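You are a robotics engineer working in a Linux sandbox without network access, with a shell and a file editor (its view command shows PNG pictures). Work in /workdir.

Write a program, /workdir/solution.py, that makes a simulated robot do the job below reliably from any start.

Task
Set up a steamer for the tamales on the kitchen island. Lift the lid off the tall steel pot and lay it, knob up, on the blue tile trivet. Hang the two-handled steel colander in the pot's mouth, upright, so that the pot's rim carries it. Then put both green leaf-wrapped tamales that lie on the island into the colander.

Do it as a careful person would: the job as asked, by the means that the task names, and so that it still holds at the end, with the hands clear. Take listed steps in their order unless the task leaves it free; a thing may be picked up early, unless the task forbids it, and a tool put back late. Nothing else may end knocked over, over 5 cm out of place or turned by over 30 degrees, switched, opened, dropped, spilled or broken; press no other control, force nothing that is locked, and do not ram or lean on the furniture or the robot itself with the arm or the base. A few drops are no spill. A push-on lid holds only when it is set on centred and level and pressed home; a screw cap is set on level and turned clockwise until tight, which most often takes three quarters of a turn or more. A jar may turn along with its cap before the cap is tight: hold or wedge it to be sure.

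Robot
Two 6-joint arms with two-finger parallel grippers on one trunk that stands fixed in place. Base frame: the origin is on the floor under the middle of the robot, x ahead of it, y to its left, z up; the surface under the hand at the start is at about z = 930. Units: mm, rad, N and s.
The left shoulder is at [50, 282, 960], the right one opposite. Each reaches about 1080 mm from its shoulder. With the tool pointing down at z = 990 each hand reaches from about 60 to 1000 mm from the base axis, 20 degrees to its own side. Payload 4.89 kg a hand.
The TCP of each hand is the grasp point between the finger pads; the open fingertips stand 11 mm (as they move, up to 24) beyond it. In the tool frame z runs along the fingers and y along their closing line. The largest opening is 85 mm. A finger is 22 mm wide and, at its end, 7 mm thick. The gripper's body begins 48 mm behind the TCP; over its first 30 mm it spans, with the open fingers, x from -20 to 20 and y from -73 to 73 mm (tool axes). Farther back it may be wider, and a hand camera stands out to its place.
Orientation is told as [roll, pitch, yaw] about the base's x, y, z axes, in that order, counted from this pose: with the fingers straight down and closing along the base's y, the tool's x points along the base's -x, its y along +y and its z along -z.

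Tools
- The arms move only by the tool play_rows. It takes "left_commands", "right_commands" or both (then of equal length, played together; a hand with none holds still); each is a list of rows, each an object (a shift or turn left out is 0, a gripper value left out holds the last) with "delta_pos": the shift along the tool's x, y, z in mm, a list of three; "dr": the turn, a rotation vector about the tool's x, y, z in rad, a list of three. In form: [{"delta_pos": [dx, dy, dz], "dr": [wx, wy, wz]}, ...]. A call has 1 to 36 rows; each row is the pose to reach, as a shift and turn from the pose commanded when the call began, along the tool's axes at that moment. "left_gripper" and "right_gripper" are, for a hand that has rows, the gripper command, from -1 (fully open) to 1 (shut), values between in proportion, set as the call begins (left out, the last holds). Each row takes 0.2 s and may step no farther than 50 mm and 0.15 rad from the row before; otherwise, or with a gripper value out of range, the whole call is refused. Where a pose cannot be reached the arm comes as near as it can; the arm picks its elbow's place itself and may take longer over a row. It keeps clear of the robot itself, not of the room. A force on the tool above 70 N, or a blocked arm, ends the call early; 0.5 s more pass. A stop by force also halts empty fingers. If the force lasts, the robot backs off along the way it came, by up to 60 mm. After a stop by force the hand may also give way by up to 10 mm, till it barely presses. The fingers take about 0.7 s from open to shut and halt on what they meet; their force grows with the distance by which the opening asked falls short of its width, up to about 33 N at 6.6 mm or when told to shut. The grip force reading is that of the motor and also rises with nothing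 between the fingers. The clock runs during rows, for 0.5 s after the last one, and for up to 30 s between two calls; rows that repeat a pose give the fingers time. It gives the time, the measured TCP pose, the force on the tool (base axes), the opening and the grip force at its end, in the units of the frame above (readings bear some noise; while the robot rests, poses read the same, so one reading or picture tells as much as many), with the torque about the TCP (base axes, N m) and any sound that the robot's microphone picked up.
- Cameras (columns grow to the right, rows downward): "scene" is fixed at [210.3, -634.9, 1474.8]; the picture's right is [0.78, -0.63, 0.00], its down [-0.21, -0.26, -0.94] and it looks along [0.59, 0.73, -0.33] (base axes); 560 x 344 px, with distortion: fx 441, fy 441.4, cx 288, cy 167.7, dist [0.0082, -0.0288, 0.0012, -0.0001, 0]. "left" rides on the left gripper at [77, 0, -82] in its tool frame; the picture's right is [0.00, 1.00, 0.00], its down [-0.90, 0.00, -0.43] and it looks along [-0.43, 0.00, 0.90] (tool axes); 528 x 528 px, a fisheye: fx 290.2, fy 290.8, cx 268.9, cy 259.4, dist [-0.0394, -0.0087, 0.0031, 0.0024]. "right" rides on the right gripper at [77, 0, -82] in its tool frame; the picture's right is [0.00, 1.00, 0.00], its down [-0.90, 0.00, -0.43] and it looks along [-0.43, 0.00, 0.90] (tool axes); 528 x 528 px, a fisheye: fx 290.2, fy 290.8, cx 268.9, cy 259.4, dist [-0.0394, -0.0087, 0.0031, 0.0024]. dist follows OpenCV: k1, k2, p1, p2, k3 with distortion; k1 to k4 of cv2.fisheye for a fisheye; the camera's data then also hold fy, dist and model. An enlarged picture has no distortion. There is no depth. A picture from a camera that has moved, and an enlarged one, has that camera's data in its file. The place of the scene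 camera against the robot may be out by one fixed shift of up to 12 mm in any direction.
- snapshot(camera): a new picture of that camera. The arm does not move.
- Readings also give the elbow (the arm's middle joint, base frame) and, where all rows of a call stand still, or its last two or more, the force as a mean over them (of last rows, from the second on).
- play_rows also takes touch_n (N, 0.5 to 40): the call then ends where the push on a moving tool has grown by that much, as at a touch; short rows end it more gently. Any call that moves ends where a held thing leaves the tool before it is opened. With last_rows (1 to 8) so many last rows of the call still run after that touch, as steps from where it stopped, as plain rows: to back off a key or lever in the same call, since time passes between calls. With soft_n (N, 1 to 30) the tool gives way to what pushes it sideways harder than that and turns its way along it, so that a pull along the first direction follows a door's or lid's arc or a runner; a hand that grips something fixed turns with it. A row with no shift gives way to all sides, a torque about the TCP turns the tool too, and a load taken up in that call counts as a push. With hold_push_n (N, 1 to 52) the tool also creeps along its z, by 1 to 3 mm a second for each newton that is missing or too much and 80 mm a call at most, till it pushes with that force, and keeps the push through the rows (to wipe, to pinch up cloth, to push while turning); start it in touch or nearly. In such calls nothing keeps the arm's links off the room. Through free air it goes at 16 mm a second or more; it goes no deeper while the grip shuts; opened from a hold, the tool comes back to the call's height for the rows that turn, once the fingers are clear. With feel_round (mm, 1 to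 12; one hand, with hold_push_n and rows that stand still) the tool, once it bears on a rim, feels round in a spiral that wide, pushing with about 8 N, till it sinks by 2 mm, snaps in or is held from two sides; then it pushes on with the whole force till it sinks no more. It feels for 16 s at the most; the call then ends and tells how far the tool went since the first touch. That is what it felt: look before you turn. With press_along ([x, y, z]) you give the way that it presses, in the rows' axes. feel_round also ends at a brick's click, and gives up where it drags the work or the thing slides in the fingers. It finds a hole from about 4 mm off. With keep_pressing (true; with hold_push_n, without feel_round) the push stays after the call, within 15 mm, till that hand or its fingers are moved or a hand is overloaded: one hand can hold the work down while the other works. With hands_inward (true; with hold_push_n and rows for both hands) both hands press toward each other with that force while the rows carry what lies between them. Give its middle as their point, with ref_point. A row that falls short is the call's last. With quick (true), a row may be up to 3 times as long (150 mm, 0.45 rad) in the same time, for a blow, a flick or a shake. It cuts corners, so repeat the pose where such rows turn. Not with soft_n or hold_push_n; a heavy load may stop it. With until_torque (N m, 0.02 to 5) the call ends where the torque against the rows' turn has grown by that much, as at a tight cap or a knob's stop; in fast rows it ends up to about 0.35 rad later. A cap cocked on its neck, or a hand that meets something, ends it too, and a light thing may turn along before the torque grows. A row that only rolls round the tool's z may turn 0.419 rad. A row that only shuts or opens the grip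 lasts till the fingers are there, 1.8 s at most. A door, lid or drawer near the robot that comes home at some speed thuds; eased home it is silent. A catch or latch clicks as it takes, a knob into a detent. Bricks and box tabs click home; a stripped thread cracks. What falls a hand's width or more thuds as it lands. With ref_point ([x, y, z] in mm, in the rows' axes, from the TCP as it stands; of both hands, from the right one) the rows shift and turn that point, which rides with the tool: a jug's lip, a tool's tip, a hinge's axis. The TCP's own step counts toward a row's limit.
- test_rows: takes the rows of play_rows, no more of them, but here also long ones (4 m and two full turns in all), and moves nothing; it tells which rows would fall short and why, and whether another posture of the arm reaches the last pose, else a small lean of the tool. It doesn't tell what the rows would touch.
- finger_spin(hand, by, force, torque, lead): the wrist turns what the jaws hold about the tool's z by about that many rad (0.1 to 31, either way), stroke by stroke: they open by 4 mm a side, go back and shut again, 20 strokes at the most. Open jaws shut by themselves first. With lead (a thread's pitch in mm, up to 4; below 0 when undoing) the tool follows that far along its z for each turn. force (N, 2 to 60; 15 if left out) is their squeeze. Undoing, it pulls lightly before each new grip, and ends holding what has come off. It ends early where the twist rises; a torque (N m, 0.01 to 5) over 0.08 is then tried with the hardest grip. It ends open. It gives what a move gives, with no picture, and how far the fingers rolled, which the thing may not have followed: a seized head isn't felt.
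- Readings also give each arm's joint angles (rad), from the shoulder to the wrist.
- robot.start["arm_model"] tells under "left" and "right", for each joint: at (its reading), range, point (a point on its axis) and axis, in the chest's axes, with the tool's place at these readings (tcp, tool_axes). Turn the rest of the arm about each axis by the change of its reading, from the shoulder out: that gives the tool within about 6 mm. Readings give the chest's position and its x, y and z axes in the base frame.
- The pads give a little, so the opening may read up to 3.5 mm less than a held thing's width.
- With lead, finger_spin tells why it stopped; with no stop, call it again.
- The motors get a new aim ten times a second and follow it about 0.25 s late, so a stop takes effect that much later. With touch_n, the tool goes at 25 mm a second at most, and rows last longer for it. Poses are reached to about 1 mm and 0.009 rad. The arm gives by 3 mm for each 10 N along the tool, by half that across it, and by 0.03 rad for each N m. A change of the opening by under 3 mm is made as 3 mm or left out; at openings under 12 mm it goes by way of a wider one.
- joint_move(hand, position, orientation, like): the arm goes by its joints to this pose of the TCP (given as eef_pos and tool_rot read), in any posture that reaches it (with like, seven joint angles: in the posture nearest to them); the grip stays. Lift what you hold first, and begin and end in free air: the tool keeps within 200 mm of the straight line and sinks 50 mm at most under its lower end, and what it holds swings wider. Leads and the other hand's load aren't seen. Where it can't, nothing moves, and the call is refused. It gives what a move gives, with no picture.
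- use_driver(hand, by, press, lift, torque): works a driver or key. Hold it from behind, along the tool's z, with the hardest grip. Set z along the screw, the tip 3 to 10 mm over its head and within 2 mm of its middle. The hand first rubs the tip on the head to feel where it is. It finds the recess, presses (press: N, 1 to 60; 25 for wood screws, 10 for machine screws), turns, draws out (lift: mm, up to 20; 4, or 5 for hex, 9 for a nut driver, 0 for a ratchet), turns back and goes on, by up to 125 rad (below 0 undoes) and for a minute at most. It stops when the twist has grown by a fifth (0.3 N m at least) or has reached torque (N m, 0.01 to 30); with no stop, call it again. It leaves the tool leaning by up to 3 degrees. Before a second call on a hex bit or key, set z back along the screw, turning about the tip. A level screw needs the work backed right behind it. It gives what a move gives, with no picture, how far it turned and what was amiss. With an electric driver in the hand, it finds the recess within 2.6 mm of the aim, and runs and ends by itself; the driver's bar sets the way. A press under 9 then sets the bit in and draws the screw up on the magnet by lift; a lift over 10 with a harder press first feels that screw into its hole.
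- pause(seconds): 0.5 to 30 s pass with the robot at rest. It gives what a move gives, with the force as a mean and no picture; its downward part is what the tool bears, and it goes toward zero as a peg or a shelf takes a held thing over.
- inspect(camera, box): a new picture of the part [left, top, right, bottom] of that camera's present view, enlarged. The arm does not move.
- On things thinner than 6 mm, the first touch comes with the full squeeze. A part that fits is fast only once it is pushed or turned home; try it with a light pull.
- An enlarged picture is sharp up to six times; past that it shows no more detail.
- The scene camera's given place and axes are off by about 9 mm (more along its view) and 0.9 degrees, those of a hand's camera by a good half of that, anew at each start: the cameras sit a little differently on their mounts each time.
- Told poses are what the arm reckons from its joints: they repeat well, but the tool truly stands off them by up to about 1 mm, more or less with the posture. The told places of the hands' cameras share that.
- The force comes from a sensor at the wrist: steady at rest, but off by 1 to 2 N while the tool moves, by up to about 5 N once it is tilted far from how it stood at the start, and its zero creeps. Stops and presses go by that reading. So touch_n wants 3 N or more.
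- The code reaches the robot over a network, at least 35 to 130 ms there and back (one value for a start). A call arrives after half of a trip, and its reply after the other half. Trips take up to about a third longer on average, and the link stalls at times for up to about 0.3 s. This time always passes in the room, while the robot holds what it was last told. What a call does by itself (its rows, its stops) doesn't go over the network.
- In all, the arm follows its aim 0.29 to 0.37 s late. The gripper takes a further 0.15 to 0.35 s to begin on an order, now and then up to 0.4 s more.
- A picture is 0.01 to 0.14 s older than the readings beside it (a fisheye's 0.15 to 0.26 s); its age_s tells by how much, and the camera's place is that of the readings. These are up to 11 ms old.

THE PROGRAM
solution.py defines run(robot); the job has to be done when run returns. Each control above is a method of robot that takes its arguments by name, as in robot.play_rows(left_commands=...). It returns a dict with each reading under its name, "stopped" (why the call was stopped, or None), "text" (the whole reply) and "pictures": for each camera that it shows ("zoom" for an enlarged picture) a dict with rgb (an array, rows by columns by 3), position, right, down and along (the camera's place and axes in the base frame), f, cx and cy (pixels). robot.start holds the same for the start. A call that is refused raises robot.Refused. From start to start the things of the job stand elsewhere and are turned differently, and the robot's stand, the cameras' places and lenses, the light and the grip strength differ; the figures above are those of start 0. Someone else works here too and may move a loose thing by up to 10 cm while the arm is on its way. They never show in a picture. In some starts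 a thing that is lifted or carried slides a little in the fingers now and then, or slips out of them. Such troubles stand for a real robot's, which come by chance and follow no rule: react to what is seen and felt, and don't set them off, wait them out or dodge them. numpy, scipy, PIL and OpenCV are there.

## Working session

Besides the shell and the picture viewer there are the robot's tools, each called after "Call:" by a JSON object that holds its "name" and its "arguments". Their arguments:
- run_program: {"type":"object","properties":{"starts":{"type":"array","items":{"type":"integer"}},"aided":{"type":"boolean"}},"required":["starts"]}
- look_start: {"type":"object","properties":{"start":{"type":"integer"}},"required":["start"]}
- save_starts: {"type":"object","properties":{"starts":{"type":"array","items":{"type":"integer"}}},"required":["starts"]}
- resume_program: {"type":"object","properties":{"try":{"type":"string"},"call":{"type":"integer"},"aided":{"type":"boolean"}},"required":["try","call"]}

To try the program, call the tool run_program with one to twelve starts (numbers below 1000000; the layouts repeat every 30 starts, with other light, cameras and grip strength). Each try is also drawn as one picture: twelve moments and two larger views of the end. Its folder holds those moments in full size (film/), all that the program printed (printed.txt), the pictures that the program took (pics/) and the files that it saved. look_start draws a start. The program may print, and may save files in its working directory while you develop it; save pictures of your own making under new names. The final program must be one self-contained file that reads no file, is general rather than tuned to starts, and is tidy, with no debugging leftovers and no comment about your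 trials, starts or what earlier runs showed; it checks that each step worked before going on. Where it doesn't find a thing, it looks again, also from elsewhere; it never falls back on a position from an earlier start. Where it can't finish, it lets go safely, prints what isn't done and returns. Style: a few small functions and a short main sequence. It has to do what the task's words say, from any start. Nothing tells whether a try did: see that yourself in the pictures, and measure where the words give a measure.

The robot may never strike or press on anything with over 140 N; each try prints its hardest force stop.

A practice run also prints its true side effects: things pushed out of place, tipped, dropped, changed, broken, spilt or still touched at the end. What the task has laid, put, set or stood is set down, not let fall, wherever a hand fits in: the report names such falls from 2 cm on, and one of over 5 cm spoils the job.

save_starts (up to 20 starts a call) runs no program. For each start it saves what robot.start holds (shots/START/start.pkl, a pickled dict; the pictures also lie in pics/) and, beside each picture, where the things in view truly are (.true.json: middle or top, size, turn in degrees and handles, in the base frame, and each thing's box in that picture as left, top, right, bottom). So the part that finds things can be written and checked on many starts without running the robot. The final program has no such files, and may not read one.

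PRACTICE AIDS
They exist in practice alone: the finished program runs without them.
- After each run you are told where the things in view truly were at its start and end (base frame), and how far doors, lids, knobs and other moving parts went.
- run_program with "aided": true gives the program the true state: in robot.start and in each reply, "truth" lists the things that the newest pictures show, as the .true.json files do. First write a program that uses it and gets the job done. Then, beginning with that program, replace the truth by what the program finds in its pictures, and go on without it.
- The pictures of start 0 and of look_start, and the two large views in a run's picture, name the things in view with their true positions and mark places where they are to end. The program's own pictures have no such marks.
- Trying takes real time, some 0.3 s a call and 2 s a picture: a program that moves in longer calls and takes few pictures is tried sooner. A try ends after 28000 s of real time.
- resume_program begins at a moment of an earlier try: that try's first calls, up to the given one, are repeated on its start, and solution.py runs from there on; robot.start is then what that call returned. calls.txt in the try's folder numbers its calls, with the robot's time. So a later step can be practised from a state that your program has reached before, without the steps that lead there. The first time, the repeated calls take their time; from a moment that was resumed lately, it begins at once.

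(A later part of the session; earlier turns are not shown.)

View /workdir/pics/w5.png

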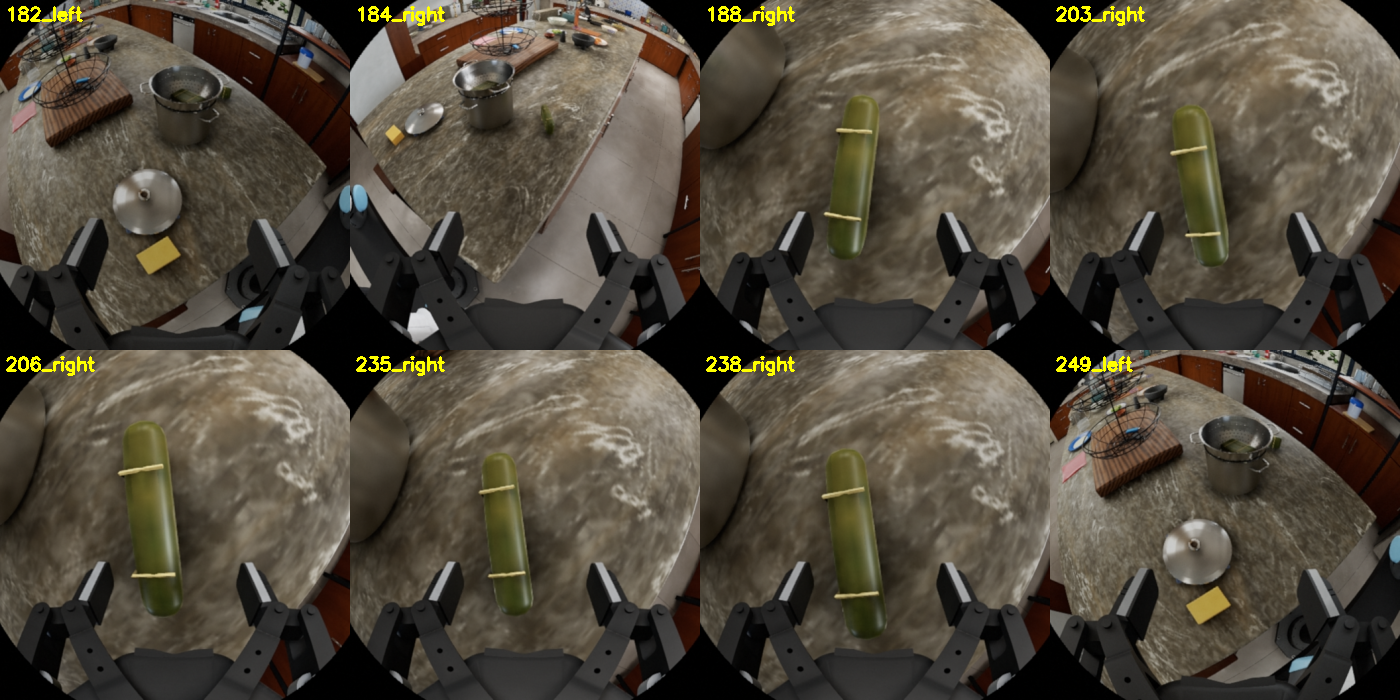

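```bash
cd /workdir && ls && cmp solution.py final_078.py && echo same && wc -l solution.py dev/p_*.py && cat dev/p_5job.py
```

```text
__pycache__
build.sh
dev
dev_bak6
dev_bak8
dev_bak9
final_075.py
final_078.py
mont.py
pics
runs
shots
show_truth.py
solution.py
start0
same
  1124 solution.py
    98 dev/p_0head.py
   129 dev/p_1arm.py
   225 dev/p_2plan.py
   115 dev/p_3move.py
   225 dev/p_4see.py
   332 dev/p_5job.py
  2248 total
# ---------------------------------------------------------------- keeping track of things

class Job:
    """The arms, their cameras and what is known of the things on the island."""

    def __init__(self, robot):
        self.robot = robot
        self.arms = {hand: Arm(robot, hand) for hand in SIDE}
        self.errors = {hand: np.zeros(6) for hand in SIDE}
        self.things, self.setbacks = {}, Counter()
        self.laid_in, self.rehung, self.upset = 0, 0, False

    def others(self, name=None):
        return [thing for key, thing in self.things.items() if key != name]

    def travel(self, arm, goal, opening=None, name=None):
        """Bring a hand, and the thing `name` in it, through free air to a pose."""
        riding = finger_balls(max(arm.read("width"), opening or 0))
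        if name:
            riding = np.vstack([riding, placed(LOAD[arm.load.kind], arm.load.at, arm.load.axes)])
        path = route(arm.hand, arm.pose(), goal, riding, self.others(name), self.arms[OTHER[arm.hand]].balls())
        arm.go(path, 28 if name else 45, opening)

    def park(self, arm):
        """Bring an empty hand to its lookout; where the way is barred, from a little higher up."""
        if np.linalg.norm(arm.pose()[0] - lookout(arm.hand)[0]) > 10:
            try:
                self.travel(arm, lookout(arm.hand), OPEN)
            except Stuck:
                p, R = arm.pose()
                arm.follow([(p + 50 * UP - [15, 0, 0], R)], 5, touch_n=5)
                self.travel(arm, lookout(arm.hand), OPEN)

    def snap(self, hand):
        """A hand camera's picture, once the arm is at rest."""
        self.arms[hand].rest(0.5)
        return self.robot.snapshot(camera=hand)["pictures"][hand]

    def look(self, *hands):
        balls = np.vstack([arm.balls() for arm in self.arms.values()])
        return [Sight(self.snap(hand), self.errors[hand], balls) for hand in hands]


def keep_or_find(sights, kind, known, heights):
    """A thing at about its known pose if it is seen there, else at the first of the heights at which it is found."""
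    if known:
        known = known._replace(at=np.r_[known.at[:2], min(heights, key=lambda z: abs(z - known.at[2]))])
    for guess in chain([known] if known else [], chain.from_iterable(find(sights, kind, z) for z in heights)):
        thing = fit(sights, guess, [4, 4, 0], [0.04, 0.04, 0.02])
        if is_seen(sights, thing):
            return thing if tilt(thing) > 0.07 else level(thing, thing.at[2])
    return None


def settle(sights, known, found):
    """Of a known pose and a newly found one, the known one stays unless the pictures clearly speak for the other."""
    return found if found and (not known or evidence(sights, found) > evidence(sights, known) + 0.23) else known


def recognise(job, sights):
    """Bring what is known of the things up to date; tells whether all of them are accounted for."""
    old, new, rim = job.things, {}, standing("pot")
    colander = old.get("colander")
    if colander and "pot" in old and gap(colander.at, old["pot"].at) < 120:
        hung = Thing("colander", old["pot"].at + COLANDER_OVER_POT * UP, euler("Z", yaw(colander)))
        colander = best_turn(sights, hung, TILTS)
    new["colander"] = keep_or_find(sights, "colander", colander, [standing("colander"), rim + COLANDER_OVER_POT])
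    heights = [standing("lid") + 4, rim + LID_OVER_POT]
    if new["colander"] and new["colander"].at[2] > rim:
        heights = heights[:1]
    elif "pot" not in old:
        heights = heights[1:]
    new["lid"] = keep_or_find(sights, "lid", old.get("lid"), heights)
    covers = [thing for thing in new.values() if thing and thing.at[2] > rim]
    if covers:
        new["pot"] = level(covers[0], rim)._replace(kind="pot")
    else:
        new["pot"] = next(iter(find(sights, "pot", rim, old["pot"].at if "pot" in old else None)), None)
    sights = [sight.past([thing for thing in new.values() if thing]) for sight in sights]
    for kind in ("trivet", "block"):
        new[kind] = settle(sights, old.get(kind), next(iter(find(sights, kind, standing(kind))), None))
    heights = [standing("tamal"), ON_EDGE] if job.upset else [standing("tamal")]
    tamales = surest(sights, [tamal for z in heights for tamal in find(sights, "tamal", z)])[:2]
    for k, tamal in enumerate(sorted(tamales, key=lambda thing: thing.at[0])):
        known = [level(thing, tamal.at[2]) for thing in old.values()
                 if thing.kind == "tamal" and gap(thing.at, tamal.at) < 40]
        new[f"tamal {k}"] = settle(sights, next(iter(known), None), tamal)
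    job.things = {**{name: thing for name, thing in old.items() if thing.kind != "tamal"},
                  **{name: thing for name, thing in new.items() if thing}}
    job.laid_in = min(job.laid_in, 2 - len(tamales))
    return all(new[kind] for kind in ("pot", "lid", "colander", "trivet")) and len(tamales) + job.laid_in == 2


def survey(job):
    """Look over the island from the lookouts, and from elsewhere while something is missing."""
    for arm in job.arms.values():
        job.park(arm)
    sights = job.look(*SIDE)
    for x, hand in [(x, hand) for x in (720.0, 480.0) for hand in ("right", "left")]:
        if recognise(job, sights):
            return
        with suppress(Stuck):
            job.travel(job.arms[hand], (np.array([x, 180 * SIDE[hand], 1380]), leaning(-0.6 * SIDE[hand], x / 900)))
            sights += job.look(hand)
        job.park(job.arms[hand])
    recognise(job, sights)


def get_bearings(job):
    """Calibrate both hand cameras on the way to the lookouts."""
    for hand, arm in job.arms.items():
        job.travel(arm, (np.array([520.0, 260 * SIDE[hand], 1290]), leaning(0, 0, SIDE[hand] * np.pi / 2)))
        pictures = [job.robot.start["pictures"][hand], job.snap(hand)]
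        job.park(arm)
        job.errors[hand] = calibrate(pictures + [job.snap(hand)])


# ---------------------------------------------------------------- the steps

Step = namedtuple("Step", "words name target ways")


def look_closely(job, arm, name, expected, slack):
    """A thing's pose from a hand's camera close by; it has to lie within `slack` of where it is expected."""
    sights, kind = job.look(arm.hand), expected.kind
    found = [fit(sights, expected, [3, 3, 0], [0, 0, 0.04])] + find(sights, kind, expected.at[2], expected.at)
    found = [thing for thing in found if is_seen(sights, thing, True)]
    if not found:
        raise Stuck(f"The {kind} is not to be seen where it was")
    seen = job.things[name] = max(found, key=lambda thing: evidence(sights, thing) - 0.002 * gap(thing.at, expected.at))
    turn = (yaw(seen) - yaw(expected) + np.pi / 2) % np.pi - np.pi / 2 if kind == "tamal" else 0.0
    if gap(seen.at, expected.at) + 100 * abs(turn) > slack:
        raise Stuck(f"The {kind} is not where it was")
    return Thing(kind, seen.at, euler("Z", turn) @ expected.axes)


def aim(plan, seen):
    """A plan's poses for taking a thing, carried over to where the thing is seen."""
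    spin = seen.axes @ plan.thing.axes.T
    return [(seen.at + spin @ (p - plan.thing.at), spin @ R) for p, R in plan.take]


def take(job, name, plan):
    """Go to a thing, looking at it again as the hand comes closer, grip it and lift it."""
    arm, kind = job.arms[plan.hand], plan.thing.kind
    job.travel(arm, plan.take[0], HANDLING[kind].enter)
    seen = look_closely(job, arm, name, plan.thing, 30)
    arm.go(aim(plan, seen)[:2], 15)
    seen = look_closely(job, arm, name, seen, 14)
    _, near, grip, lifted = aim(plan, seen)
    unloaded = arm.read("wrist_force")[2]
    arm.go([near, grip], 4, touch_n=5)
    look_closely(job, arm, name, seen, 15)
    arm.take_over(seen)
    if kind == "tamal":
        arm.pinch()
    else:
        arm.grip(0.0)
    arm.confirm_grip()
    arm.go([lifted], 8)
    arm.confirm_grip()
    if unloaded - arm.read("wrist_force")[2] > 7.5:
        arm.follow([grip], 5)
        arm.release(kind)
        raise Stuck(f"The {kind} does not come free")


def find_hanging(sights, held, grip):
    """The pose of a thing that is held by its rim and may have slid and swung down in the fingers."""
    poses = []
    for k in range(6):
        swing = Rotation.from_rotvec(0.13 * k * unit(np.cross(UP, held.at - grip))).as_matrix()
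        guess = Thing(held.kind, grip + swing @ (held.at - grip) - 4 * k * UP, swing @ held.axes)
        poses.append(fit(sights, guess, [2, 2, 4], 0.04))
    return settle(sights, held, poses[np.argmax([evidence(sights, pose) - 0.03 * k for k, pose in enumerate(poses)])])


def look_at_load(job, arm, target):
    """Check with both cameras how the thing sits in the hand, and where the `target` stands that is to bear it."""
    sights = job.look(*SIDE)
    arm.confirm_grip()
    if arm.load.kind == "colander":
        arm.take_over(find_hanging(sights, arm.carried(), arm.pose()[0]))
    if target:
        sights, known = [sight.past([arm.carried()]) for sight in sights], job.things[target]
        near = known if target == "trivet" else fit(sights, known, [3, 3, 0], 0)
        job.things[target] = settle(sights, near, next(iter(find(sights, target, known.at[2], known.at)), None))


def put(job, arm, step, above):
    """Carry the held thing to a pose above its place, check on both from there, and set it down."""
    handling = HANDLING[arm.load.kind]
    for _ in range(4):
        job.travel(arm, above, name=step.name)
        look_at_load(job, arm, step.target)
        ways = step.ways()
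        plan = plan_move(arm.hand, arm.carried(), arm.grip_on_load(), ways, job.others(step.name))
        if plan.put is None:
            break
        above, *way, (p, R), (out, _) = plan.put
        place, axes = arm.pose()
        if np.linalg.norm(above[0] - place) < 40 and np.linalg.norm(turn_between(axes, above[1])) < 0.35:
            arm.go([above], 15)
            arm.follow(way + [(p - 5 * UP, R)], 5, touch_n=5)
            if arm.carried().at[2] < ways.at[:, -1, 2].min() + handling.short:
                job.things[step.name] = arm.carried()
                arm.release(arm.load.kind)
                return arm.go([(arm.pose()[0] + out - p, R)], 12)
            arm.go([above], 10)
    raise Stuck(f"The {arm.load.kind} does not go down there")


def let_go(job, arm, name):
    """After trouble, put back what the hand still holds, open it and draw it back."""
    arm.rest(1.0)
    origin = job.things[name]
    if arm.holds():
        back = Step("", name, None, lambda: onto(origin.at, yaw(origin) + degrees(-30, 30, 10)))
        plan = plan_move(arm.hand, arm.carried(), arm.grip_on_load(), back.ways(), job.others(name))
        with suppress(Stuck):
            if plan.put:
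                return put(job, arm, back, plan.put[0])
    p, R = arm.pose()
    if arm.holds():
        arm.follow([(p - (arm.carried().at[2] - standing(origin.kind)) * UP, R)], 5, touch_n=5)
    if arm.load:
        job.things[name] = arm.carried()
    arm.release(origin.kind)
    arm.follow([(arm.pose()[0] - 60 * R[..., 2], R)], 12)


def push(job, name, pushes):
    """Push a tamal that no hand can grip as it is."""
    tamal = job.things[name]
    hand, (above, start, *sweep, away) = plan_push(tamal, pushes(tamal), job.others(name))
    arm = job.arms[hand]
    job.travel(arm, above, 0.0)
    stopped = arm.follow([start], 5, touch_n=5) or arm.follow(sweep, 5, touch_n=8)
    p, R = arm.pose()
    arm.go([(p + 45 * UP, R) if stopped else away], 10)


def stopover(job, step, score):
    """A step and its plan to a bare spot from which an arm gets the thing to its goal with a better score, or None."""
    thing, others = job.things[step.name], job.others(step.name)
    spots = np.stack(grid(np.arange(540, 720, 20.0), np.arange(-160, 240, 20.0), TABLE + 20, 0.0), -1)
    merit = np.minimum(clearance(spots[:, None], others), 170) - 0.1 * np.hypot(*(spots[:, :2] - [600, 0]).T)
    spot = np.r_[spots[merit.argmax(), :2], standing(thing.kind)]
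    onward = max((plan_far(hand, Thing(thing.kind, spot, euler("Z", reach_heading(hand, spot))), GRIPS[thing.kind],
                           step.ways(), others) for hand in SIDE), key=lambda plan: plan.score)
    if onward.score > score + 8 and gap(spot, thing.at) > 40:
        turns = degrees(0, 350, 10)
        ways = onto(spot, yaw(onward.thing) + turns)._replace(cost=30 * np.abs(np.sin(turns)))
        plan = best_plan(thing, ways, others, job.setbacks)
        if plan.put:
            return Step("", step.name, None, lambda: ways), plan
    return None


def sees_tamal_inside(job, arm):
    """Whether a hand is over the colander and its camera shows leaf green in the bowl."""
    bowl, sight = job.things["colander"].at, job.look(arm.hand)[0]
    green = read_off(sight.maps["green"] + sight.maps["yellow"], sight.pixels(bowl + ring(25, -55)[None])).mean()
    return gap(arm.pose()[0], bowl) < 170 and green > 0.25


def attempt(job, step):
    """Try a step, or one that leads up to it; after trouble the hand is left empty."""
    if not {step.name, step.target} <= set(job.things):
        raise Stuck(f"Something is missing to {step.words}")
    thing = job.things[step.name]
    job.rehung += thing.kind == "colander" and thing.at[2] > standing("pot")
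    if thing.kind == "tamal" and thing.at[2] == ON_EDGE:
        job.upset = False
        return push(job, step.name, tipping)
    plan = best_plan(thing, step.ways(), job.others(step.name), job.setbacks)
    step, plan = (plan.score < 0 and stopover(job, step, plan.score)) or (step, plan)
    if not plan.put and thing.kind == "tamal":
        return push(job, step.name, turning)
    if not plan.put:
        raise Stuck(f"No arm can {step.words}")
    arm = job.arms[plan.hand]
    try:
        take(job, step.name, plan)
        put(job, arm, step, plan.put[0])
        job.setbacks.clear()
    except Stuck as trouble:
        print(f"{trouble}.")
        job.setbacks[arm.hand] += 1
        job.upset |= thing.kind == "tamal"
        let_go(job, arm, step.name)
    if step.target == "colander" and sees_tamal_inside(job, arm):
        job.laid_in += 1


def rests_on(job, name, base, height, most_tilt):
    thing, base = job.things.get(name), job.things.get(base)
    return thing and base and np.linalg.norm(thing.at - base.at - height * UP) < 20 and tilt(thing) < most_tilt


def steps_left(job):
    """What is still to do, in its order.

    A colander that hangs askew is hung anew while it is empty. After a setback the other tamal gets its turn.
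    """
    steps, loose = [], sum(thing.kind == "tamal" for thing in job.things.values())
    askew = 0.3 if job.laid_in else 0.11 + 0.04 * job.rehung
    if not rests_on(job, "lid", "trivet", STANDS["lid"], 0.15):
        steps.append(Step("lay the lid on the trivet", "lid", "trivet", lambda: onto_trivet(job.things["trivet"])))
    if not rests_on(job, "colander", "pot", COLANDER_OVER_POT, askew):
        steps.append(Step("hang the colander in the pot", "colander", "pot", lambda: into_pot(job.things["pot"])))
    tamal = f"tamal {sum(job.setbacks.values()) % max(loose, 1)}"
    return steps + [Step("put a tamal into the colander", tamal, "colander",
                         lambda: into_colander(job.things["colander"], job.laid_in))] * (2 - job.laid_in)


def run(robot):
    job = Job(robot)
    with suppress(Stuck):
        get_bearings(job)
    for rounds_left in range(25, -1, -1):
        try:
            survey(job)
            steps = steps_left(job)
            if not steps or not rounds_left or sum(job.setbacks.values()) > 6:
                break
            attempt(job, steps[0])
        except Stuck as trouble:
            print(f"{trouble}.")
            job.setbacks["both"] += 1
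    for step in steps_left(job):
        print("Not done:", step.words)
```

```bash
cd /workdir && cat dev/p_0head.py dev/p_4see.py
```

```text
"""Set up a steamer: lid onto the trivet, colander into the pot, both tamales into the colander.

Lengths are in mm, angles in rad. A pose is a pair (place, axes) in the base frame.
"""
from collections import Counter, namedtuple
from contextlib import suppress
from copy import copy
from itertools import chain, combinations

import cv2
import numpy as np
from scipy.optimize import least_squares
from scipy.spatial.transform import Rotation

TABLE = 930.0
UP = np.array([0.0, 0.0, 1.0])
DOWN = np.diag([-1.0, 1.0, -1.0])
OPEN = 85.0
SIDE = {"left": 1.0, "right": -1.0}
OTHER = {"left": "right", "right": "left"}

# A thing is placed by the middle of its knob (lid), of its rim (pot, colander) or of its body.
Thing = namedtuple("Thing", "kind at axes")
STANDS = {"pot": 172.0, "lid": 48.0, "colander": 125.0, "tamal": 14.0, "trivet": 8.0, "block": 20.0}
LID_OVER_POT, COLANDER_OVER_POT, ON_EDGE = 42.0, 48.0, TABLE + 35
SECTIONS = {
    "pot": [(0, -170), (104, -170), (104, -27), (138, -27), (104, -27), (104, 0), (109, 0)],
    "lid": [(110, -42), (60, -27), (10, -20), (18, 6), (0, 6)],
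    "colander": [(0, -101), (51, -101), (74, -88), (91, -68), (102, -48), (107, -28), (111, 0), (118, 0),
                 (118, -8), (148, -8)],
    "tamal": [(41, -14), (41, 14), (0, 14)],
    "trivet": [(120, 0), (0, 0)],
    "block": [(62, -20), (62, 20), (0, 20)],
}
STRETCH = {"tamal": 32.0}


class Stuck(Exception):
    """A step can't go on as planned."""


# ---------------------------------------------------------------- geometry

def unit(v):
    return v / np.maximum(np.linalg.norm(v, axis=-1, keepdims=True), 1e-9)


def dot(a, b):
    return (a * b).sum(-1)


def apply(axes, v):
    return (axes @ np.asarray(v, float)[..., None])[..., 0]


def heading(angle):
    return np.stack([np.cos(angle), np.sin(angle), np.zeros_like(angle)], -1)


def euler(order, *angles):
    """Rotations about the moving axes named in `order`, for whole arrays of angles."""
    a = np.stack(np.broadcast_arrays(*angles), -1).astype(float)
    return Rotation.from_euler(order, a.reshape(-1, len(order))).as_matrix().reshape(a.shape[:-1] + (3, 3))


def leaning(toward, lean, spin=0.0, roll=0.0):
    """Tool axes with the fingers leaning toward a heading; with no spin the camera is on the upper side."""
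    return euler("ZYZ", toward, -np.asarray(lean), np.pi + np.asarray(spin)) @ euler("X", roll) @ DOWN


def grid(*values):
    return [g.ravel() for g in np.meshgrid(*values, indexing="ij")]


def degrees(start, stop, step):
    return np.radians(np.arange(start, stop + 1e-6, step))


def gap(a, b):
    return float(np.linalg.norm((a - b)[:2]))


def yaw(thing):
    return float(np.arctan2(thing.axes[1, 0], thing.axes[0, 0]))


def tilt(thing):
    return float(np.arccos(np.clip(thing.axes[2, 2], -1, 1)))


def standing(kind):
    return TABLE + STANDS[kind]


def level(thing, z):
    return Thing(thing.kind, np.r_[thing.at[:2], z], euler("Z", yaw(thing)))


# ---------------------------------------------------------------- pictures

# Places at the island's height: all that are searched, and those straight ahead, which give the colour of its top.
PLACES = np.stack(grid(np.arange(360, 1130, 8.0), np.arange(-616, 620, 8.0), TABLE), -1)
AHEAD = PLACES[PLACES[:, 1] >= -440]


class View:
    """A hand camera's picture. `error` says how the camera truly sits: a shift and a turn in its own axes."""

    def __init__(self, picture, error):
        self.picture = picture
        axes = np.c_[picture["right"], picture["down"], picture["along"]]
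        self.at = picture["position"] + axes @ error[:3]
        self.axes = axes @ Rotation.from_rotvec(error[3:]).as_matrix()
        self.lens = np.array([[picture["f"], 0, picture["cx"]], [0, picture["fy"], picture["cy"]], [0, 0, 1]])

    def pixels(self, points):
        x, y, z = ((points.reshape(-1, 3) - self.at) @ self.axes).T.astype(np.float32)
        off = np.sqrt(x * x + y * y) + 1e-6
        angle = np.minimum(np.arctan2(off, z), 1.6)
        scale = angle * np.polyval(np.r_[self.picture["dist"][::-1], 1].astype(np.float32), angle ** 2) / off
        (fx, _, cx), (_, fy, cy), _ = self.lens.astype(np.float32)
        return np.stack([cx + fx * scale * x, cy + fy * scale * y], -1).reshape(points.shape[:-1] + (2,))

    def on_table(self, pixels):
        rays = cv2.fisheye.undistortPoints(pixels[:, None].astype(float), self.lens, self.picture["dist"])[:, 0]
        rays = np.c_[rays, np.ones(len(rays))] @ self.axes.T
        return self.at + rays * (TABLE - self.at[2]) / rays[:, 2:]


def read_off(sheet, pixels):
    flat = cv2.remap(sheet, pixels.reshape(len(pixels), -1, 2), None, cv2.INTER_LINEAR)
    return flat.reshape(pixels.shape[:-1] + sheet.shape[2:])


def same_grain(views):
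    """The pixels at which two views show the same spots of the island's top."""
    x, y = np.meshgrid(np.arange(380, 1100, 1.5), np.arange(-400, 700, 1.5))
    top = np.dstack([x, y, np.full(x.shape, TABLE)])
    greys = [np.log(read_off(view.picture["rgb"].mean(-1, np.float32), view.pixels(top)) + 10) for view in views]
    a, b = (np.clip(cv2.GaussianBlur(grey, None, 1.5) - cv2.GaussianBlur(grey, None, 8), -0.2, 0.2) for grey in greys)
    spots = []
    for row, col in zip(*grid(*(np.arange(40, n - 40, 24) for n in x.shape))):
        match = cv2.matchTemplate(b[row - 40:row + 41, col - 40:col + 41], a[row - 20:row + 21, col - 20:col + 21],
                                  cv2.TM_CCOEFF_NORMED)
        _, peak, _, (u, v) = cv2.minMaxLoc(match)
        if 0.6 < peak < 1 and 0 < min(u, v) and max(u, v) < 40:
            spots.append((top[row, col], top[row + v - 20, col + u - 20]))
    return [view.pixels(np.reshape(spots, (-1, 2, 3))[:, k]) for k, view in enumerate(views)]


def calibrate(pictures):
    """How a hand's camera truly sits: the error with which its pictures from several poses agree best."""
    usual = np.repeat([3.0, 0.005], 3)
    pairs = [(pair, same_grain([View(picture, np.zeros(6)) for picture in pair])) for pair in combinations(pictures, 2)]

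    def misfit(error):
        gaps = [View(a, usual * error).on_table(u) - View(b, usual * error).on_table(v)
                for (a, b), (u, v) in pairs if len(u) > 20]
        return np.concatenate([error] + gaps, axis=None)

    return usual * least_squares(misfit, least_squares(misfit, np.zeros(6), loss="soft_l1").x, loss="cauchy").x


class Sight(View):
    """A view with maps of its edges and colours, and of where the robot's balls leave the room in the clear."""

    def __init__(self, picture, error, balls):
        super().__init__(picture, error)
        self.clear = np.zeros(picture["rgb"].shape[:2], np.float32)
        cv2.circle(self.clear, (round(picture["cx"]), round(picture["cy"])), round(1.04 * picture["f"]), 1, -1)
        for ball, (u, v) in zip(balls, self.pixels(balls[:, :3])):
            ray = ball[:3] - self.at
            if ray @ self.axes[:, 2] > ball[3]:
                size = 1.15 * picture["f"] * np.arcsin(ball[3] / np.linalg.norm(ray))
                cv2.circle(self.clear, (round(u), round(v)), round(size), 0, -1)
        light = np.log(cv2.GaussianBlur(picture["rgb"].astype(np.float32), None, 0.7) + 8)
        slope = (cv2.Sobel(light, -1, 1, 0) + 1j * cv2.Sobel(light, -1, 0, 1)) / 8
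        edge = (slope ** 2).mean(-1) / ((np.abs(slope) ** 2).mean(-1) + 0.06 ** 2)
        top = self.pixels(AHEAD[None])
        r, g, b = np.moveaxis(light - np.median(read_off(light, top)[read_off(self.clear, top) > 0.5], 0), -1, 0)
        bright = np.maximum(g + 2 * (g - b) - 1.05, 1.5 * (light[..., 1] - 5.22))
        yellow = np.clip(5 * bright, 0, 1) * np.clip(10 * (g - b - 0.1), 0, 1)
        green = np.clip(5 * np.minimum(g - b + 1.7 * (g - r) - 0.12, 2 * (g - b)), 0, 1) * (1 - yellow)
        glint = 2 * int(6 * picture["f"] / max(self.at[2] - TABLE, 100)) + 1
        self.maps = {"edge": np.dstack([edge.real, edge.imag]), "yellow": yellow,
                     "green": cv2.morphologyEx(cv2.medianBlur(green, 3), cv2.MORPH_CLOSE, np.ones((glint, glint))),
                     "blue": np.clip(6 * (b - r - 0.34), 0, 1)}

    def past(self, things):
        """The same sight without the parts that these things fill."""
        sight = copy(self)
        sight.clear = self.clear.copy()
        for thing in things:
            shell = np.concatenate([ring(radius, z) for radius, z in SECTIONS[thing.kind] if radius < 125])
            outline = cv2.convexHull(self.pixels(thing.at + shell @ thing.axes.T).astype(np.int32))
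            cv2.fillConvexPoly(sight.clear, outline, 0)
        return sight

    def blurred(self, name, pixels):
        """A map, blurred; what is hidden shows no edge and may have any colour."""
        sheet = self.maps[name].copy()
        sheet[self.clear == 0] = 0 if name == "edge" else 0.3
        return cv2.GaussianBlur(sheet, None, pixels)


# ---------------------------------------------------------------- finding things

def ring(radius, z, n=40):
    return radius * heading(np.linspace(0, 2 * np.pi, n + 1)) + z * UP


def handles(root, bar, half, z):
    corners = np.array([(root, -half, z), (bar - 3, -half, z), (bar, -half / 2, z), (bar, half / 2, z),
                        (bar - 3, half, z), (root, half, z)])
    one = np.transpose([np.interp(np.linspace(0, 5, 11), range(6), v) for v in corners.T])
    return one, one * [-1, 1, 1]


def strokes(*lines):
    """Both ends of each short piece of some lines."""
    return np.concatenate([np.stack([line[:-1], line[1:]], 1) for line in lines])


def patch(x, y):
    """Pairs of points, inside and outside of a rectangle's sides."""
    steps = list(zip(*grid(np.linspace(-0.8, 0.8, 5), [1.5, 6.0, 16.0], [-1, 1])))
    return np.array([[(a * x, s * (y - d), 0), (a * x, s * (y + d), 0)] for a, d, s in steps]
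                    + [[(s * (x - d), a * y, 0), (s * (x + d), a * y, 0)] for a, d, s in steps])


# The map in which a thing shows, its outline, and the least likeness at which it counts as seen.
LOOKS = {"pot": ("edge", strokes(ring(103, -5), ring(107, 0)), 0.3),
         "lid": ("edge", strokes(ring(110.5, -42.5, 64), ring(18, 0, 28)), 0.3),
         "colander": ("edge", strokes(ring(112, -5.5), ring(119, -1), ring(58, -105, 20),
                                      *handles(122, 147, 31, -4)), 0.3),
         "tamal": ("green", patch(64, 35), 0.35),
         "trivet": ("blue", patch(85, 85), 0.35),
         "block": ("yellow", patch(52, 33), 0.25)}


def likeness(sights, kind, at, axes, blur=0.7):
    """How well each sight shows a thing's edges or colour at each of these poses, from 0 to about 1."""
    name, pairs, _ = LOOKS[kind]
    points = at[:, None, None] + (pairs.reshape(-1, 3) @ np.swapaxes(axes, -1, -2)).reshape(-1, len(pairs), 2, 3)
    scores = []
    for sight in sights:
        sheet = sight.blurred(name, blur * sight.lens[0, 0] / np.linalg.norm(at.mean(0) - sight.at))
        pixels = sight.pixels(points)
        if name == "edge":
            u, v = np.moveaxis(pixels[:, :, 1] - pixels[:, :, 0], -1, 0)
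            edge = read_off(sheet, (pixels[:, :, 1] + pixels[:, :, 0]) / 2)
            along = (edge[..., 0] * (v * v - u * u) - edge[..., 1] * 2 * u * v) / (u * u + v * v + 1e-6)
            scores.append(along.mean(-1))
        else:
            scores.append(-np.diff(read_off(sheet, pixels)).mean((-1, -2)))
    return np.array(scores)


def evidence(sights, thing):
    """How surely a thing is at its pose: its likeness over the parts that are in the clear."""
    points = (thing.at + LOOKS[thing.kind][1] @ thing.axes.T)[None]
    clear = np.array([read_off(sight.clear, sight.pixels(points)).mean() for sight in sights])
    scores = likeness(sights, thing.kind, thing.at[None], thing.axes[None])[:, 0]
    return scores.sum() / max(clear.sum(), 0.6)


def is_seen(sights, thing, expected=False):
    """Whether the pictures show a thing; less will do where it is expected."""
    return evidence(sights, thing) > LOOKS[thing.kind][2] * (0.65 if expected else 1)


def fit(sights, thing, shift, turn):
    """A thing's pose, refined by a narrowing search from a doubt in each of its shifts and turns."""
    chance, doubt = np.random.default_rng(0), np.r_[shift * np.ones(3), turn * np.ones(3)]
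    mean, spread = np.zeros(6), np.eye(6)
    for blur in np.geomspace(1 + 0.4 * doubt[0], 0.7, 12):
        tries = chance.multivariate_normal(mean, spread, 300)
        turns = Rotation.from_rotvec(tries[:, 3:] * doubt[3:]).as_matrix()
        scores = likeness(sights, thing.kind, thing.at + tries[:, :3] * doubt[:3], turns @ thing.axes, blur).sum(0)
        best = tries[np.argsort(0.002 * dot(tries, tries) - scores)[:30]]
        mean, spread = best.mean(0), 1.1 * np.cov(best.T) + 0.15 * spread
    change = mean * doubt
    return Thing(thing.kind, thing.at + change[:3], Rotation.from_rotvec(change[3:]).as_matrix() @ thing.axes)


YAWS = euler("Z", degrees(-90, 87, 3))
TILTS = euler("XY", *grid(*[degrees(-18, 18, 2)] * 2))


def best_turn(sights, thing, turns):
    """A thing, turned on its place by the one of some turns that suits the pictures best."""
    axes = thing.axes @ turns
    scores = likeness(sights, thing.kind, np.tile(thing.at, (len(axes), 1)), axes, 2.0).sum(0)
    return thing._replace(axes=axes[scores.argmax()])


def surest(sights, things):
    """The surest first, and only one for each place; in doubt the lower one."""
    things = sorted(things, key=lambda thing: 0.002 * thing.at[2] - evidence(sights, thing))
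    return [thing for k, thing in enumerate(things) if all(gap(thing.at, surer.at) > 65 for surer in things[:k])]


def find(sights, kind, z, near=None):
    """All level things of a kind at a height, the surest first; on the whole island, or near a place."""
    name = LOOKS[kind][0]
    places = PLACES + (z - TABLE) * UP
    if near is not None:
        places = places[np.hypot(*(places - near)[:, :2].T) < 130]
    if name != "edge":
        places = places[np.max([read_off(s.maps[name] * s.clear, s.pixels(places[None]))[0] for s in sights], 0) > 0.4]
    if not len(places):
        return []
    yaws = euler("Z", [0.0] if name == "edge" else degrees(0, 165, 15))
    scores = np.array([likeness(sights, kind, places, axes[None], 4.0).sum(0) for axes in yaws])
    found, least = [], 0.4 * scores.max()
    while scores.max() > least and len(found) < 3:
        k, n = np.unravel_index(scores.argmax(), scores.shape)
        thing = fit(sights, Thing(kind, places[n], yaws[k]), [6, 6, 0], [0, 0, 0.12])
        found.append(fit(sights, best_turn(sights, thing, YAWS), [2, 2, 0], [0, 0, 0.04]))
        scores[:, np.linalg.norm(places - places[n], axis=-1) < 70] = 0
    return surest(sights, [thing for thing in found if is_seen(sights, thing, near is not None)])
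```

```bash
cd /workdir && cat dev/p_1arm.py dev/p_3move.py
```

```text
# ---------------------------------------------------------------- the arms' reach and clearance

BASE = np.array([60.0, 420.0, 960.0])
UPPER, FORE, OFFSET, WRIST, HAND = 425.0, 392.0, 134.0, 100.0, 242.0
LOW = np.array([-2.96, -1.65, 0.03, -1.15, 0.3, -3.054])
HIGH = np.array([2.96, 1.95, 2.6, 4.76, 2.84, 3.054])


def joints_for(hand, p, R):
    """Joint angles (elbow up) for tool poses, and the reach that is to spare. The right arm mirrors the left."""
    mirror = np.array([1.0, SIDE[hand], 1.0])
    x, z = R[..., 0] * mirror, R[..., 2] * mirror
    wrist = p * mirror - HAND * z - BASE
    aside = np.arcsin(np.minimum(OFFSET / np.hypot(wrist[..., 0], wrist[..., 1]), 1))
    plane = np.arctan2(wrist[..., 1], wrist[..., 0]) + aside
    ahead, across = heading(plane), heading(plane + np.pi / 2)
    link = unit(np.cross(z, across))
    out, high = dot(wrist - WRIST * link, ahead), (wrist - WRIST * link)[..., 2]
    span = np.hypot(out, high)
    bend = np.arccos(np.clip((span ** 2 - UPPER ** 2 - FORE ** 2) / (2 * UPPER * FORE), -1, 1))
    swing = np.arctan2(out, high) - np.arctan2(FORE * np.sin(bend), UPPER + FORE * np.cos(bend))
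    pitch = swing + bend + np.arctan2(link[..., 2], dot(link, ahead))
    side = np.arccos(np.clip(-dot(z, across), -1, 1))
    spin = np.arctan2(-dot(x, np.cross(link, z)), -dot(x, link))
    return np.stack([-plane, swing, bend, pitch, side, spin], -1), UPPER + FORE - span


def posture(hand, q):
    """The tool's pose at joint angles, and the corners of the arm from the shoulder to the wrist."""
    mirror = np.array([1.0, SIDE[hand], 1.0])
    plane, swing, bend, pitch, side, spin = np.moveaxis(q, -1, 0)
    across = heading(np.pi / 2 - plane)
    elbow = BASE + UPPER * euler("ZY", -plane, swing)[..., 2]
    end = elbow + FORE * euler("ZY", -plane, swing + bend)[..., 2]
    frame = euler("ZY", -plane, swing + bend - pitch)
    R = frame @ euler("XZ", side - np.pi / 2, spin) @ DOWN
    knuckle, link = end - OFFSET * across, frame[..., 0]
    corners = [BASE - 138 * across, elbow - 138 * across, elbow, end, end + 15 * across,
               knuckle, knuckle - 20 * link, knuckle + WRIST * link]
    p = corners[-1] + HAND * R[..., 2]
    return p * mirror, mirror[:, None] * R * mirror, np.stack(corners, -2) * mirror


def reach_heading(hand, at):
    """The heading from an arm's shoulder to a place."""
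    return np.arctan2(at[1] - SIDE[hand] * BASE[1], at[0] - BASE[0])


def fingertip(opening):
    return 24.0 - 13.0 * (opening / OPEN) ** 2


def finger_balls(opening):
    """Balls (x, y, z, radius in the tool's frame) that cover both fingers."""
    y, z = opening / 2, fingertip(opening)
    root, knee = np.array([0, y + 14, z - 45, 17]), np.array([0, 52 + 0.12 * opening, -72 - 0.2 * opening, 16])
    one = np.array([(6, y + 4, z - 4, 5), (-6, y + 4, z - 4, 5), (0, y + 5, z - 20, 11), root, (root + knee) / 2, knee])
    return np.vstack([one, one * [1, -1, 1, 1]])


BODY_BALLS = np.array([(0, 0, -70, 24), (0, 22, -80, 22), (0, -22, -80, 22), (84, 0, -102, 25), (55, 0, -117, 10)]
                      + [(0, 0, z, 40) for z in range(-115, -280, -26)]
                      + [(-47, y, z, 11) for y in (-7, 7) for z in (-88, -104, -120)], float)
LINK_BALLS = [(0, t, 60) for t in (0.45, 0.6, 0.75, 0.9)] + [(1, t, 64) for t in (0, 0.5, 1)] \
    + [(2, t, 58) for t in np.arange(0.14, 1, 0.14)] + [(k, t, 50) for k in (4, 6) for t in (0, 0.5, 1)]


def placed(balls, p, R):
    """Balls that ride with a pose, in the frame in which that pose is given."""
    centres = p[..., None, :] + balls[:, :3] @ np.swapaxes(R, -1, -2)
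    return np.concatenate([centres, np.broadcast_to(balls[:, 3:], centres.shape[:-1] + (1,))], -1)


def arm_balls(hand, q):
    p, R, corners = posture(hand, q)
    first, part, radius = (np.array(v) for v in zip(*LINK_BALLS))
    centres = corners[..., first, :] * (1 - part[:, None]) + corners[..., first + 1, :] * part[:, None]
    links = np.concatenate([centres, np.broadcast_to(radius[:, None], centres.shape[:-1] + (1,))], -1)
    return np.concatenate([links, placed(BODY_BALLS, p, R)], -2)


def lookout(hand):
    """Where a hand waits, out of the other's way and with the island in view."""
    return np.array([480.0, 400.0 * SIDE[hand], 1400.0]), leaning(-0.6 * SIDE[hand], 0.95)


def apart(balls, others):
    """How far balls keep outside of the distance at which the robot stops for its own other arm."""
    least = np.full(balls.shape[:-2], np.inf)
    for other in others:
        between = np.linalg.norm(balls[..., :3] - other[:3], axis=-1) - balls[..., 3] - other[3]
        least = np.minimum(least, between.min(-1))
    return least - 42


def distance_map(section):
    sheet = np.ones((800, 400), np.uint8)
    cv2.polylines(sheet, [np.array(section, np.int32) + np.array([0, 400], np.int32)], False, 0)
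    return cv2.distanceTransform(sheet, cv2.DIST_L2, cv2.DIST_MASK_PRECISE)


DISTANCE = {kind: distance_map(section) for kind, section in SECTIONS.items()}


def clearance(balls, things):
    """The least distance from balls to things, each taken as its section turned about its axis and stretched."""
    least = np.full(balls.shape[:-2], 200.0)
    for thing in things:
        v = (balls[..., :3] - thing.at) @ thing.axes
        rows = np.clip(v[..., 2] + 400.5, 0, 799).astype(int)
        along = np.maximum(np.abs(v[..., 0]) - STRETCH.get(thing.kind, 0), 0)
        cols = np.minimum(np.hypot(along, v[..., 1]) + 0.5, 399).astype(int)
        least = np.minimum(least, (DISTANCE[thing.kind][rows, cols] - balls[..., 3]).min(-1))
    return least


def room(hand, p, R, opening, things):
    """The least margin of paths (poses along the last axis) to the reach, the joints' ends and the things."""
    q, spare = joints_for(hand, p, R)
    margin = np.minimum(spare - 3, 300 * (np.minimum(q - LOW, HIGH - q).min(-1) - 0.03)).min(-1)
    margin[np.abs(np.diff(q, axis=-2)).max((-1, -2)) > 1.5] = -100
    ok = margin > 0
    arm, fingers = arm_balls(hand, q[ok]), placed(finger_balls(opening), p[ok], R[ok])
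    free = np.minimum(clearance(np.concatenate([arm, fingers], -2), things) - 2,
                      (arm[..., 2] - arm[..., 3]).min(-1) - TABLE - 5)
    margin[ok] = np.minimum(margin[ok], free.min(-1))
    return margin


# ---------------------------------------------------------------- moving the arms

def turn_between(a, b):
    return Rotation.from_matrix(b @ a.T).as_rotvec()


def pace(poses, mm):
    """Evenly spaced poses along a path, at most `mm` apart (and turning in proportion)."""
    turns = [turn_between(a[1], b[1]) for a, b in zip(poses, poses[1:])]
    steps = [max(np.linalg.norm(b[0] - a[0]) / mm, np.linalg.norm(turn) / min(0.13, mm / 250), 1e-6)
             for a, b, turn in zip(poses, poses[1:], turns)]
    marks = np.r_[0, np.cumsum(steps)]
    paced = []
    for s in np.interp(np.linspace(0, marks[-1], int(marks[-1]) + 2)[1:], marks, np.arange(len(marks))):
        k = min(int(s), len(turns) - 1)
        paced.append((poses[k][0] + (s - k) * (poses[k + 1][0] - poses[k][0]),
                      Rotation.from_rotvec((s - k) * turns[k]).as_matrix() @ poses[k][1]))
    return paced


class Arm:
    """One arm, with its latest readings and what it holds."""

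    def __init__(self, robot, hand):
        self.robot, self.hand, self.readings = robot, hand, robot.start
        self.load, self.asked = None, OPEN

    def read(self, name):
        return self.readings[f"{self.hand}_{name}"]

    def pose(self):
        turn = Rotation.from_euler("xyz", self.read("tool_rot")).as_matrix()
        return np.array(self.read("eef_pos"), float), turn @ DOWN

    def balls(self):
        arm = arm_balls(self.hand, joints_for(self.hand, *self.pose())[0])
        return np.vstack([arm, placed(finger_balls(self.read("width")), *self.pose())])

    def rest(self, seconds):
        self.readings = self.robot.pause(seconds=seconds)

    def play(self, poses, opening=None, **options):
        """Play the poses as rows; returns why that was stopped, or None."""
        if opening is not None:
            self.asked = opening
            options[f"{self.hand}_gripper"] = 1 - 2 * opening / OPEN
        for first in range(0, len(poses), 36):
            p, R = self.pose()
            rows = [{"delta_pos": ((at - p) @ R).tolist(), "dr": (turn_between(R, axes) @ R).tolist()}
                    for at, axes in poses[first:first + 36]]
            try:
                self.readings = self.robot.play_rows(**{f"{self.hand}_commands": rows}, **options)
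            except self.robot.Refused as refusal:
                return f"refused ({refusal})"
            if self.readings["stopped"]:
                return self.readings["stopped"]
        return None

    def follow(self, poses, mm=40.0, opening=None, **options):
        return self.play(pace([self.pose()] + list(poses), mm), opening, **options)

    def go(self, poses, mm=40.0, opening=None, **options):
        """Follow a path that has to be free."""
        stopped = self.follow(poses, mm, opening, **options)
        if stopped or np.linalg.norm(self.pose()[0] - poses[-1][0]) > 10:
            raise Stuck(f"The {self.hand} arm did not get there: {stopped or 'it fell short'}")

    def grip(self, opening):
        """Set the fingers and wait till they stand still."""
        self.play([self.pose()] * 4, opening)
        for _ in range(5):
            before = self.read("width")
            self.play([self.pose()])
            if abs(self.read("width") - before) < 0.5:
                break

    def pinch(self):
        """Grip something soft on the table, no harder than it needs.

        The fingertips brush the table as they shut and then ease off it, so that the jaws settle slowly:
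        after an abrupt halt they would drive on with the force meant for a rigid thing.
        """
        p, R = self.pose()
        for opening in (61.5, 58.0):
            self.go([(p - 5 * UP, R)], 5, OPEN)
            self.play([(p + rise * UP, R) for rise in np.r_[[-5] * 4, np.linspace(-5, 3, 13)]], opening)
            self.grip(opening)
            if self.read("finger_force") > 4.3:
                break

    def release(self, kind):
        self.grip(max(self.asked, HANDLING[kind].release))
        self.load = None

    def take_over(self, thing):
        """Note that a thing with this pose rides with the tool."""
        p, R = self.pose()
        self.load = Thing(thing.kind, (thing.at - p) @ R, R.T @ thing.axes)

    def carried(self):
        p, R = self.pose()
        return Thing(self.load.kind, p + R @ self.load.at, R @ self.load.axes)

    def grip_on_load(self):
        return Grips(-(self.load.at @ self.load.axes)[None], self.load.axes.T[None], np.zeros(1))

    def holds(self):
        least, most = HANDLING[self.load.kind].widths if self.load else (0, 0)
        return least < self.read("width") < most and self.read("finger_force") > 1.5

    def confirm_grip(self):
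        if not self.holds():
            raise Stuck(f"The {self.load.kind} is not in the {self.hand} hand")
```

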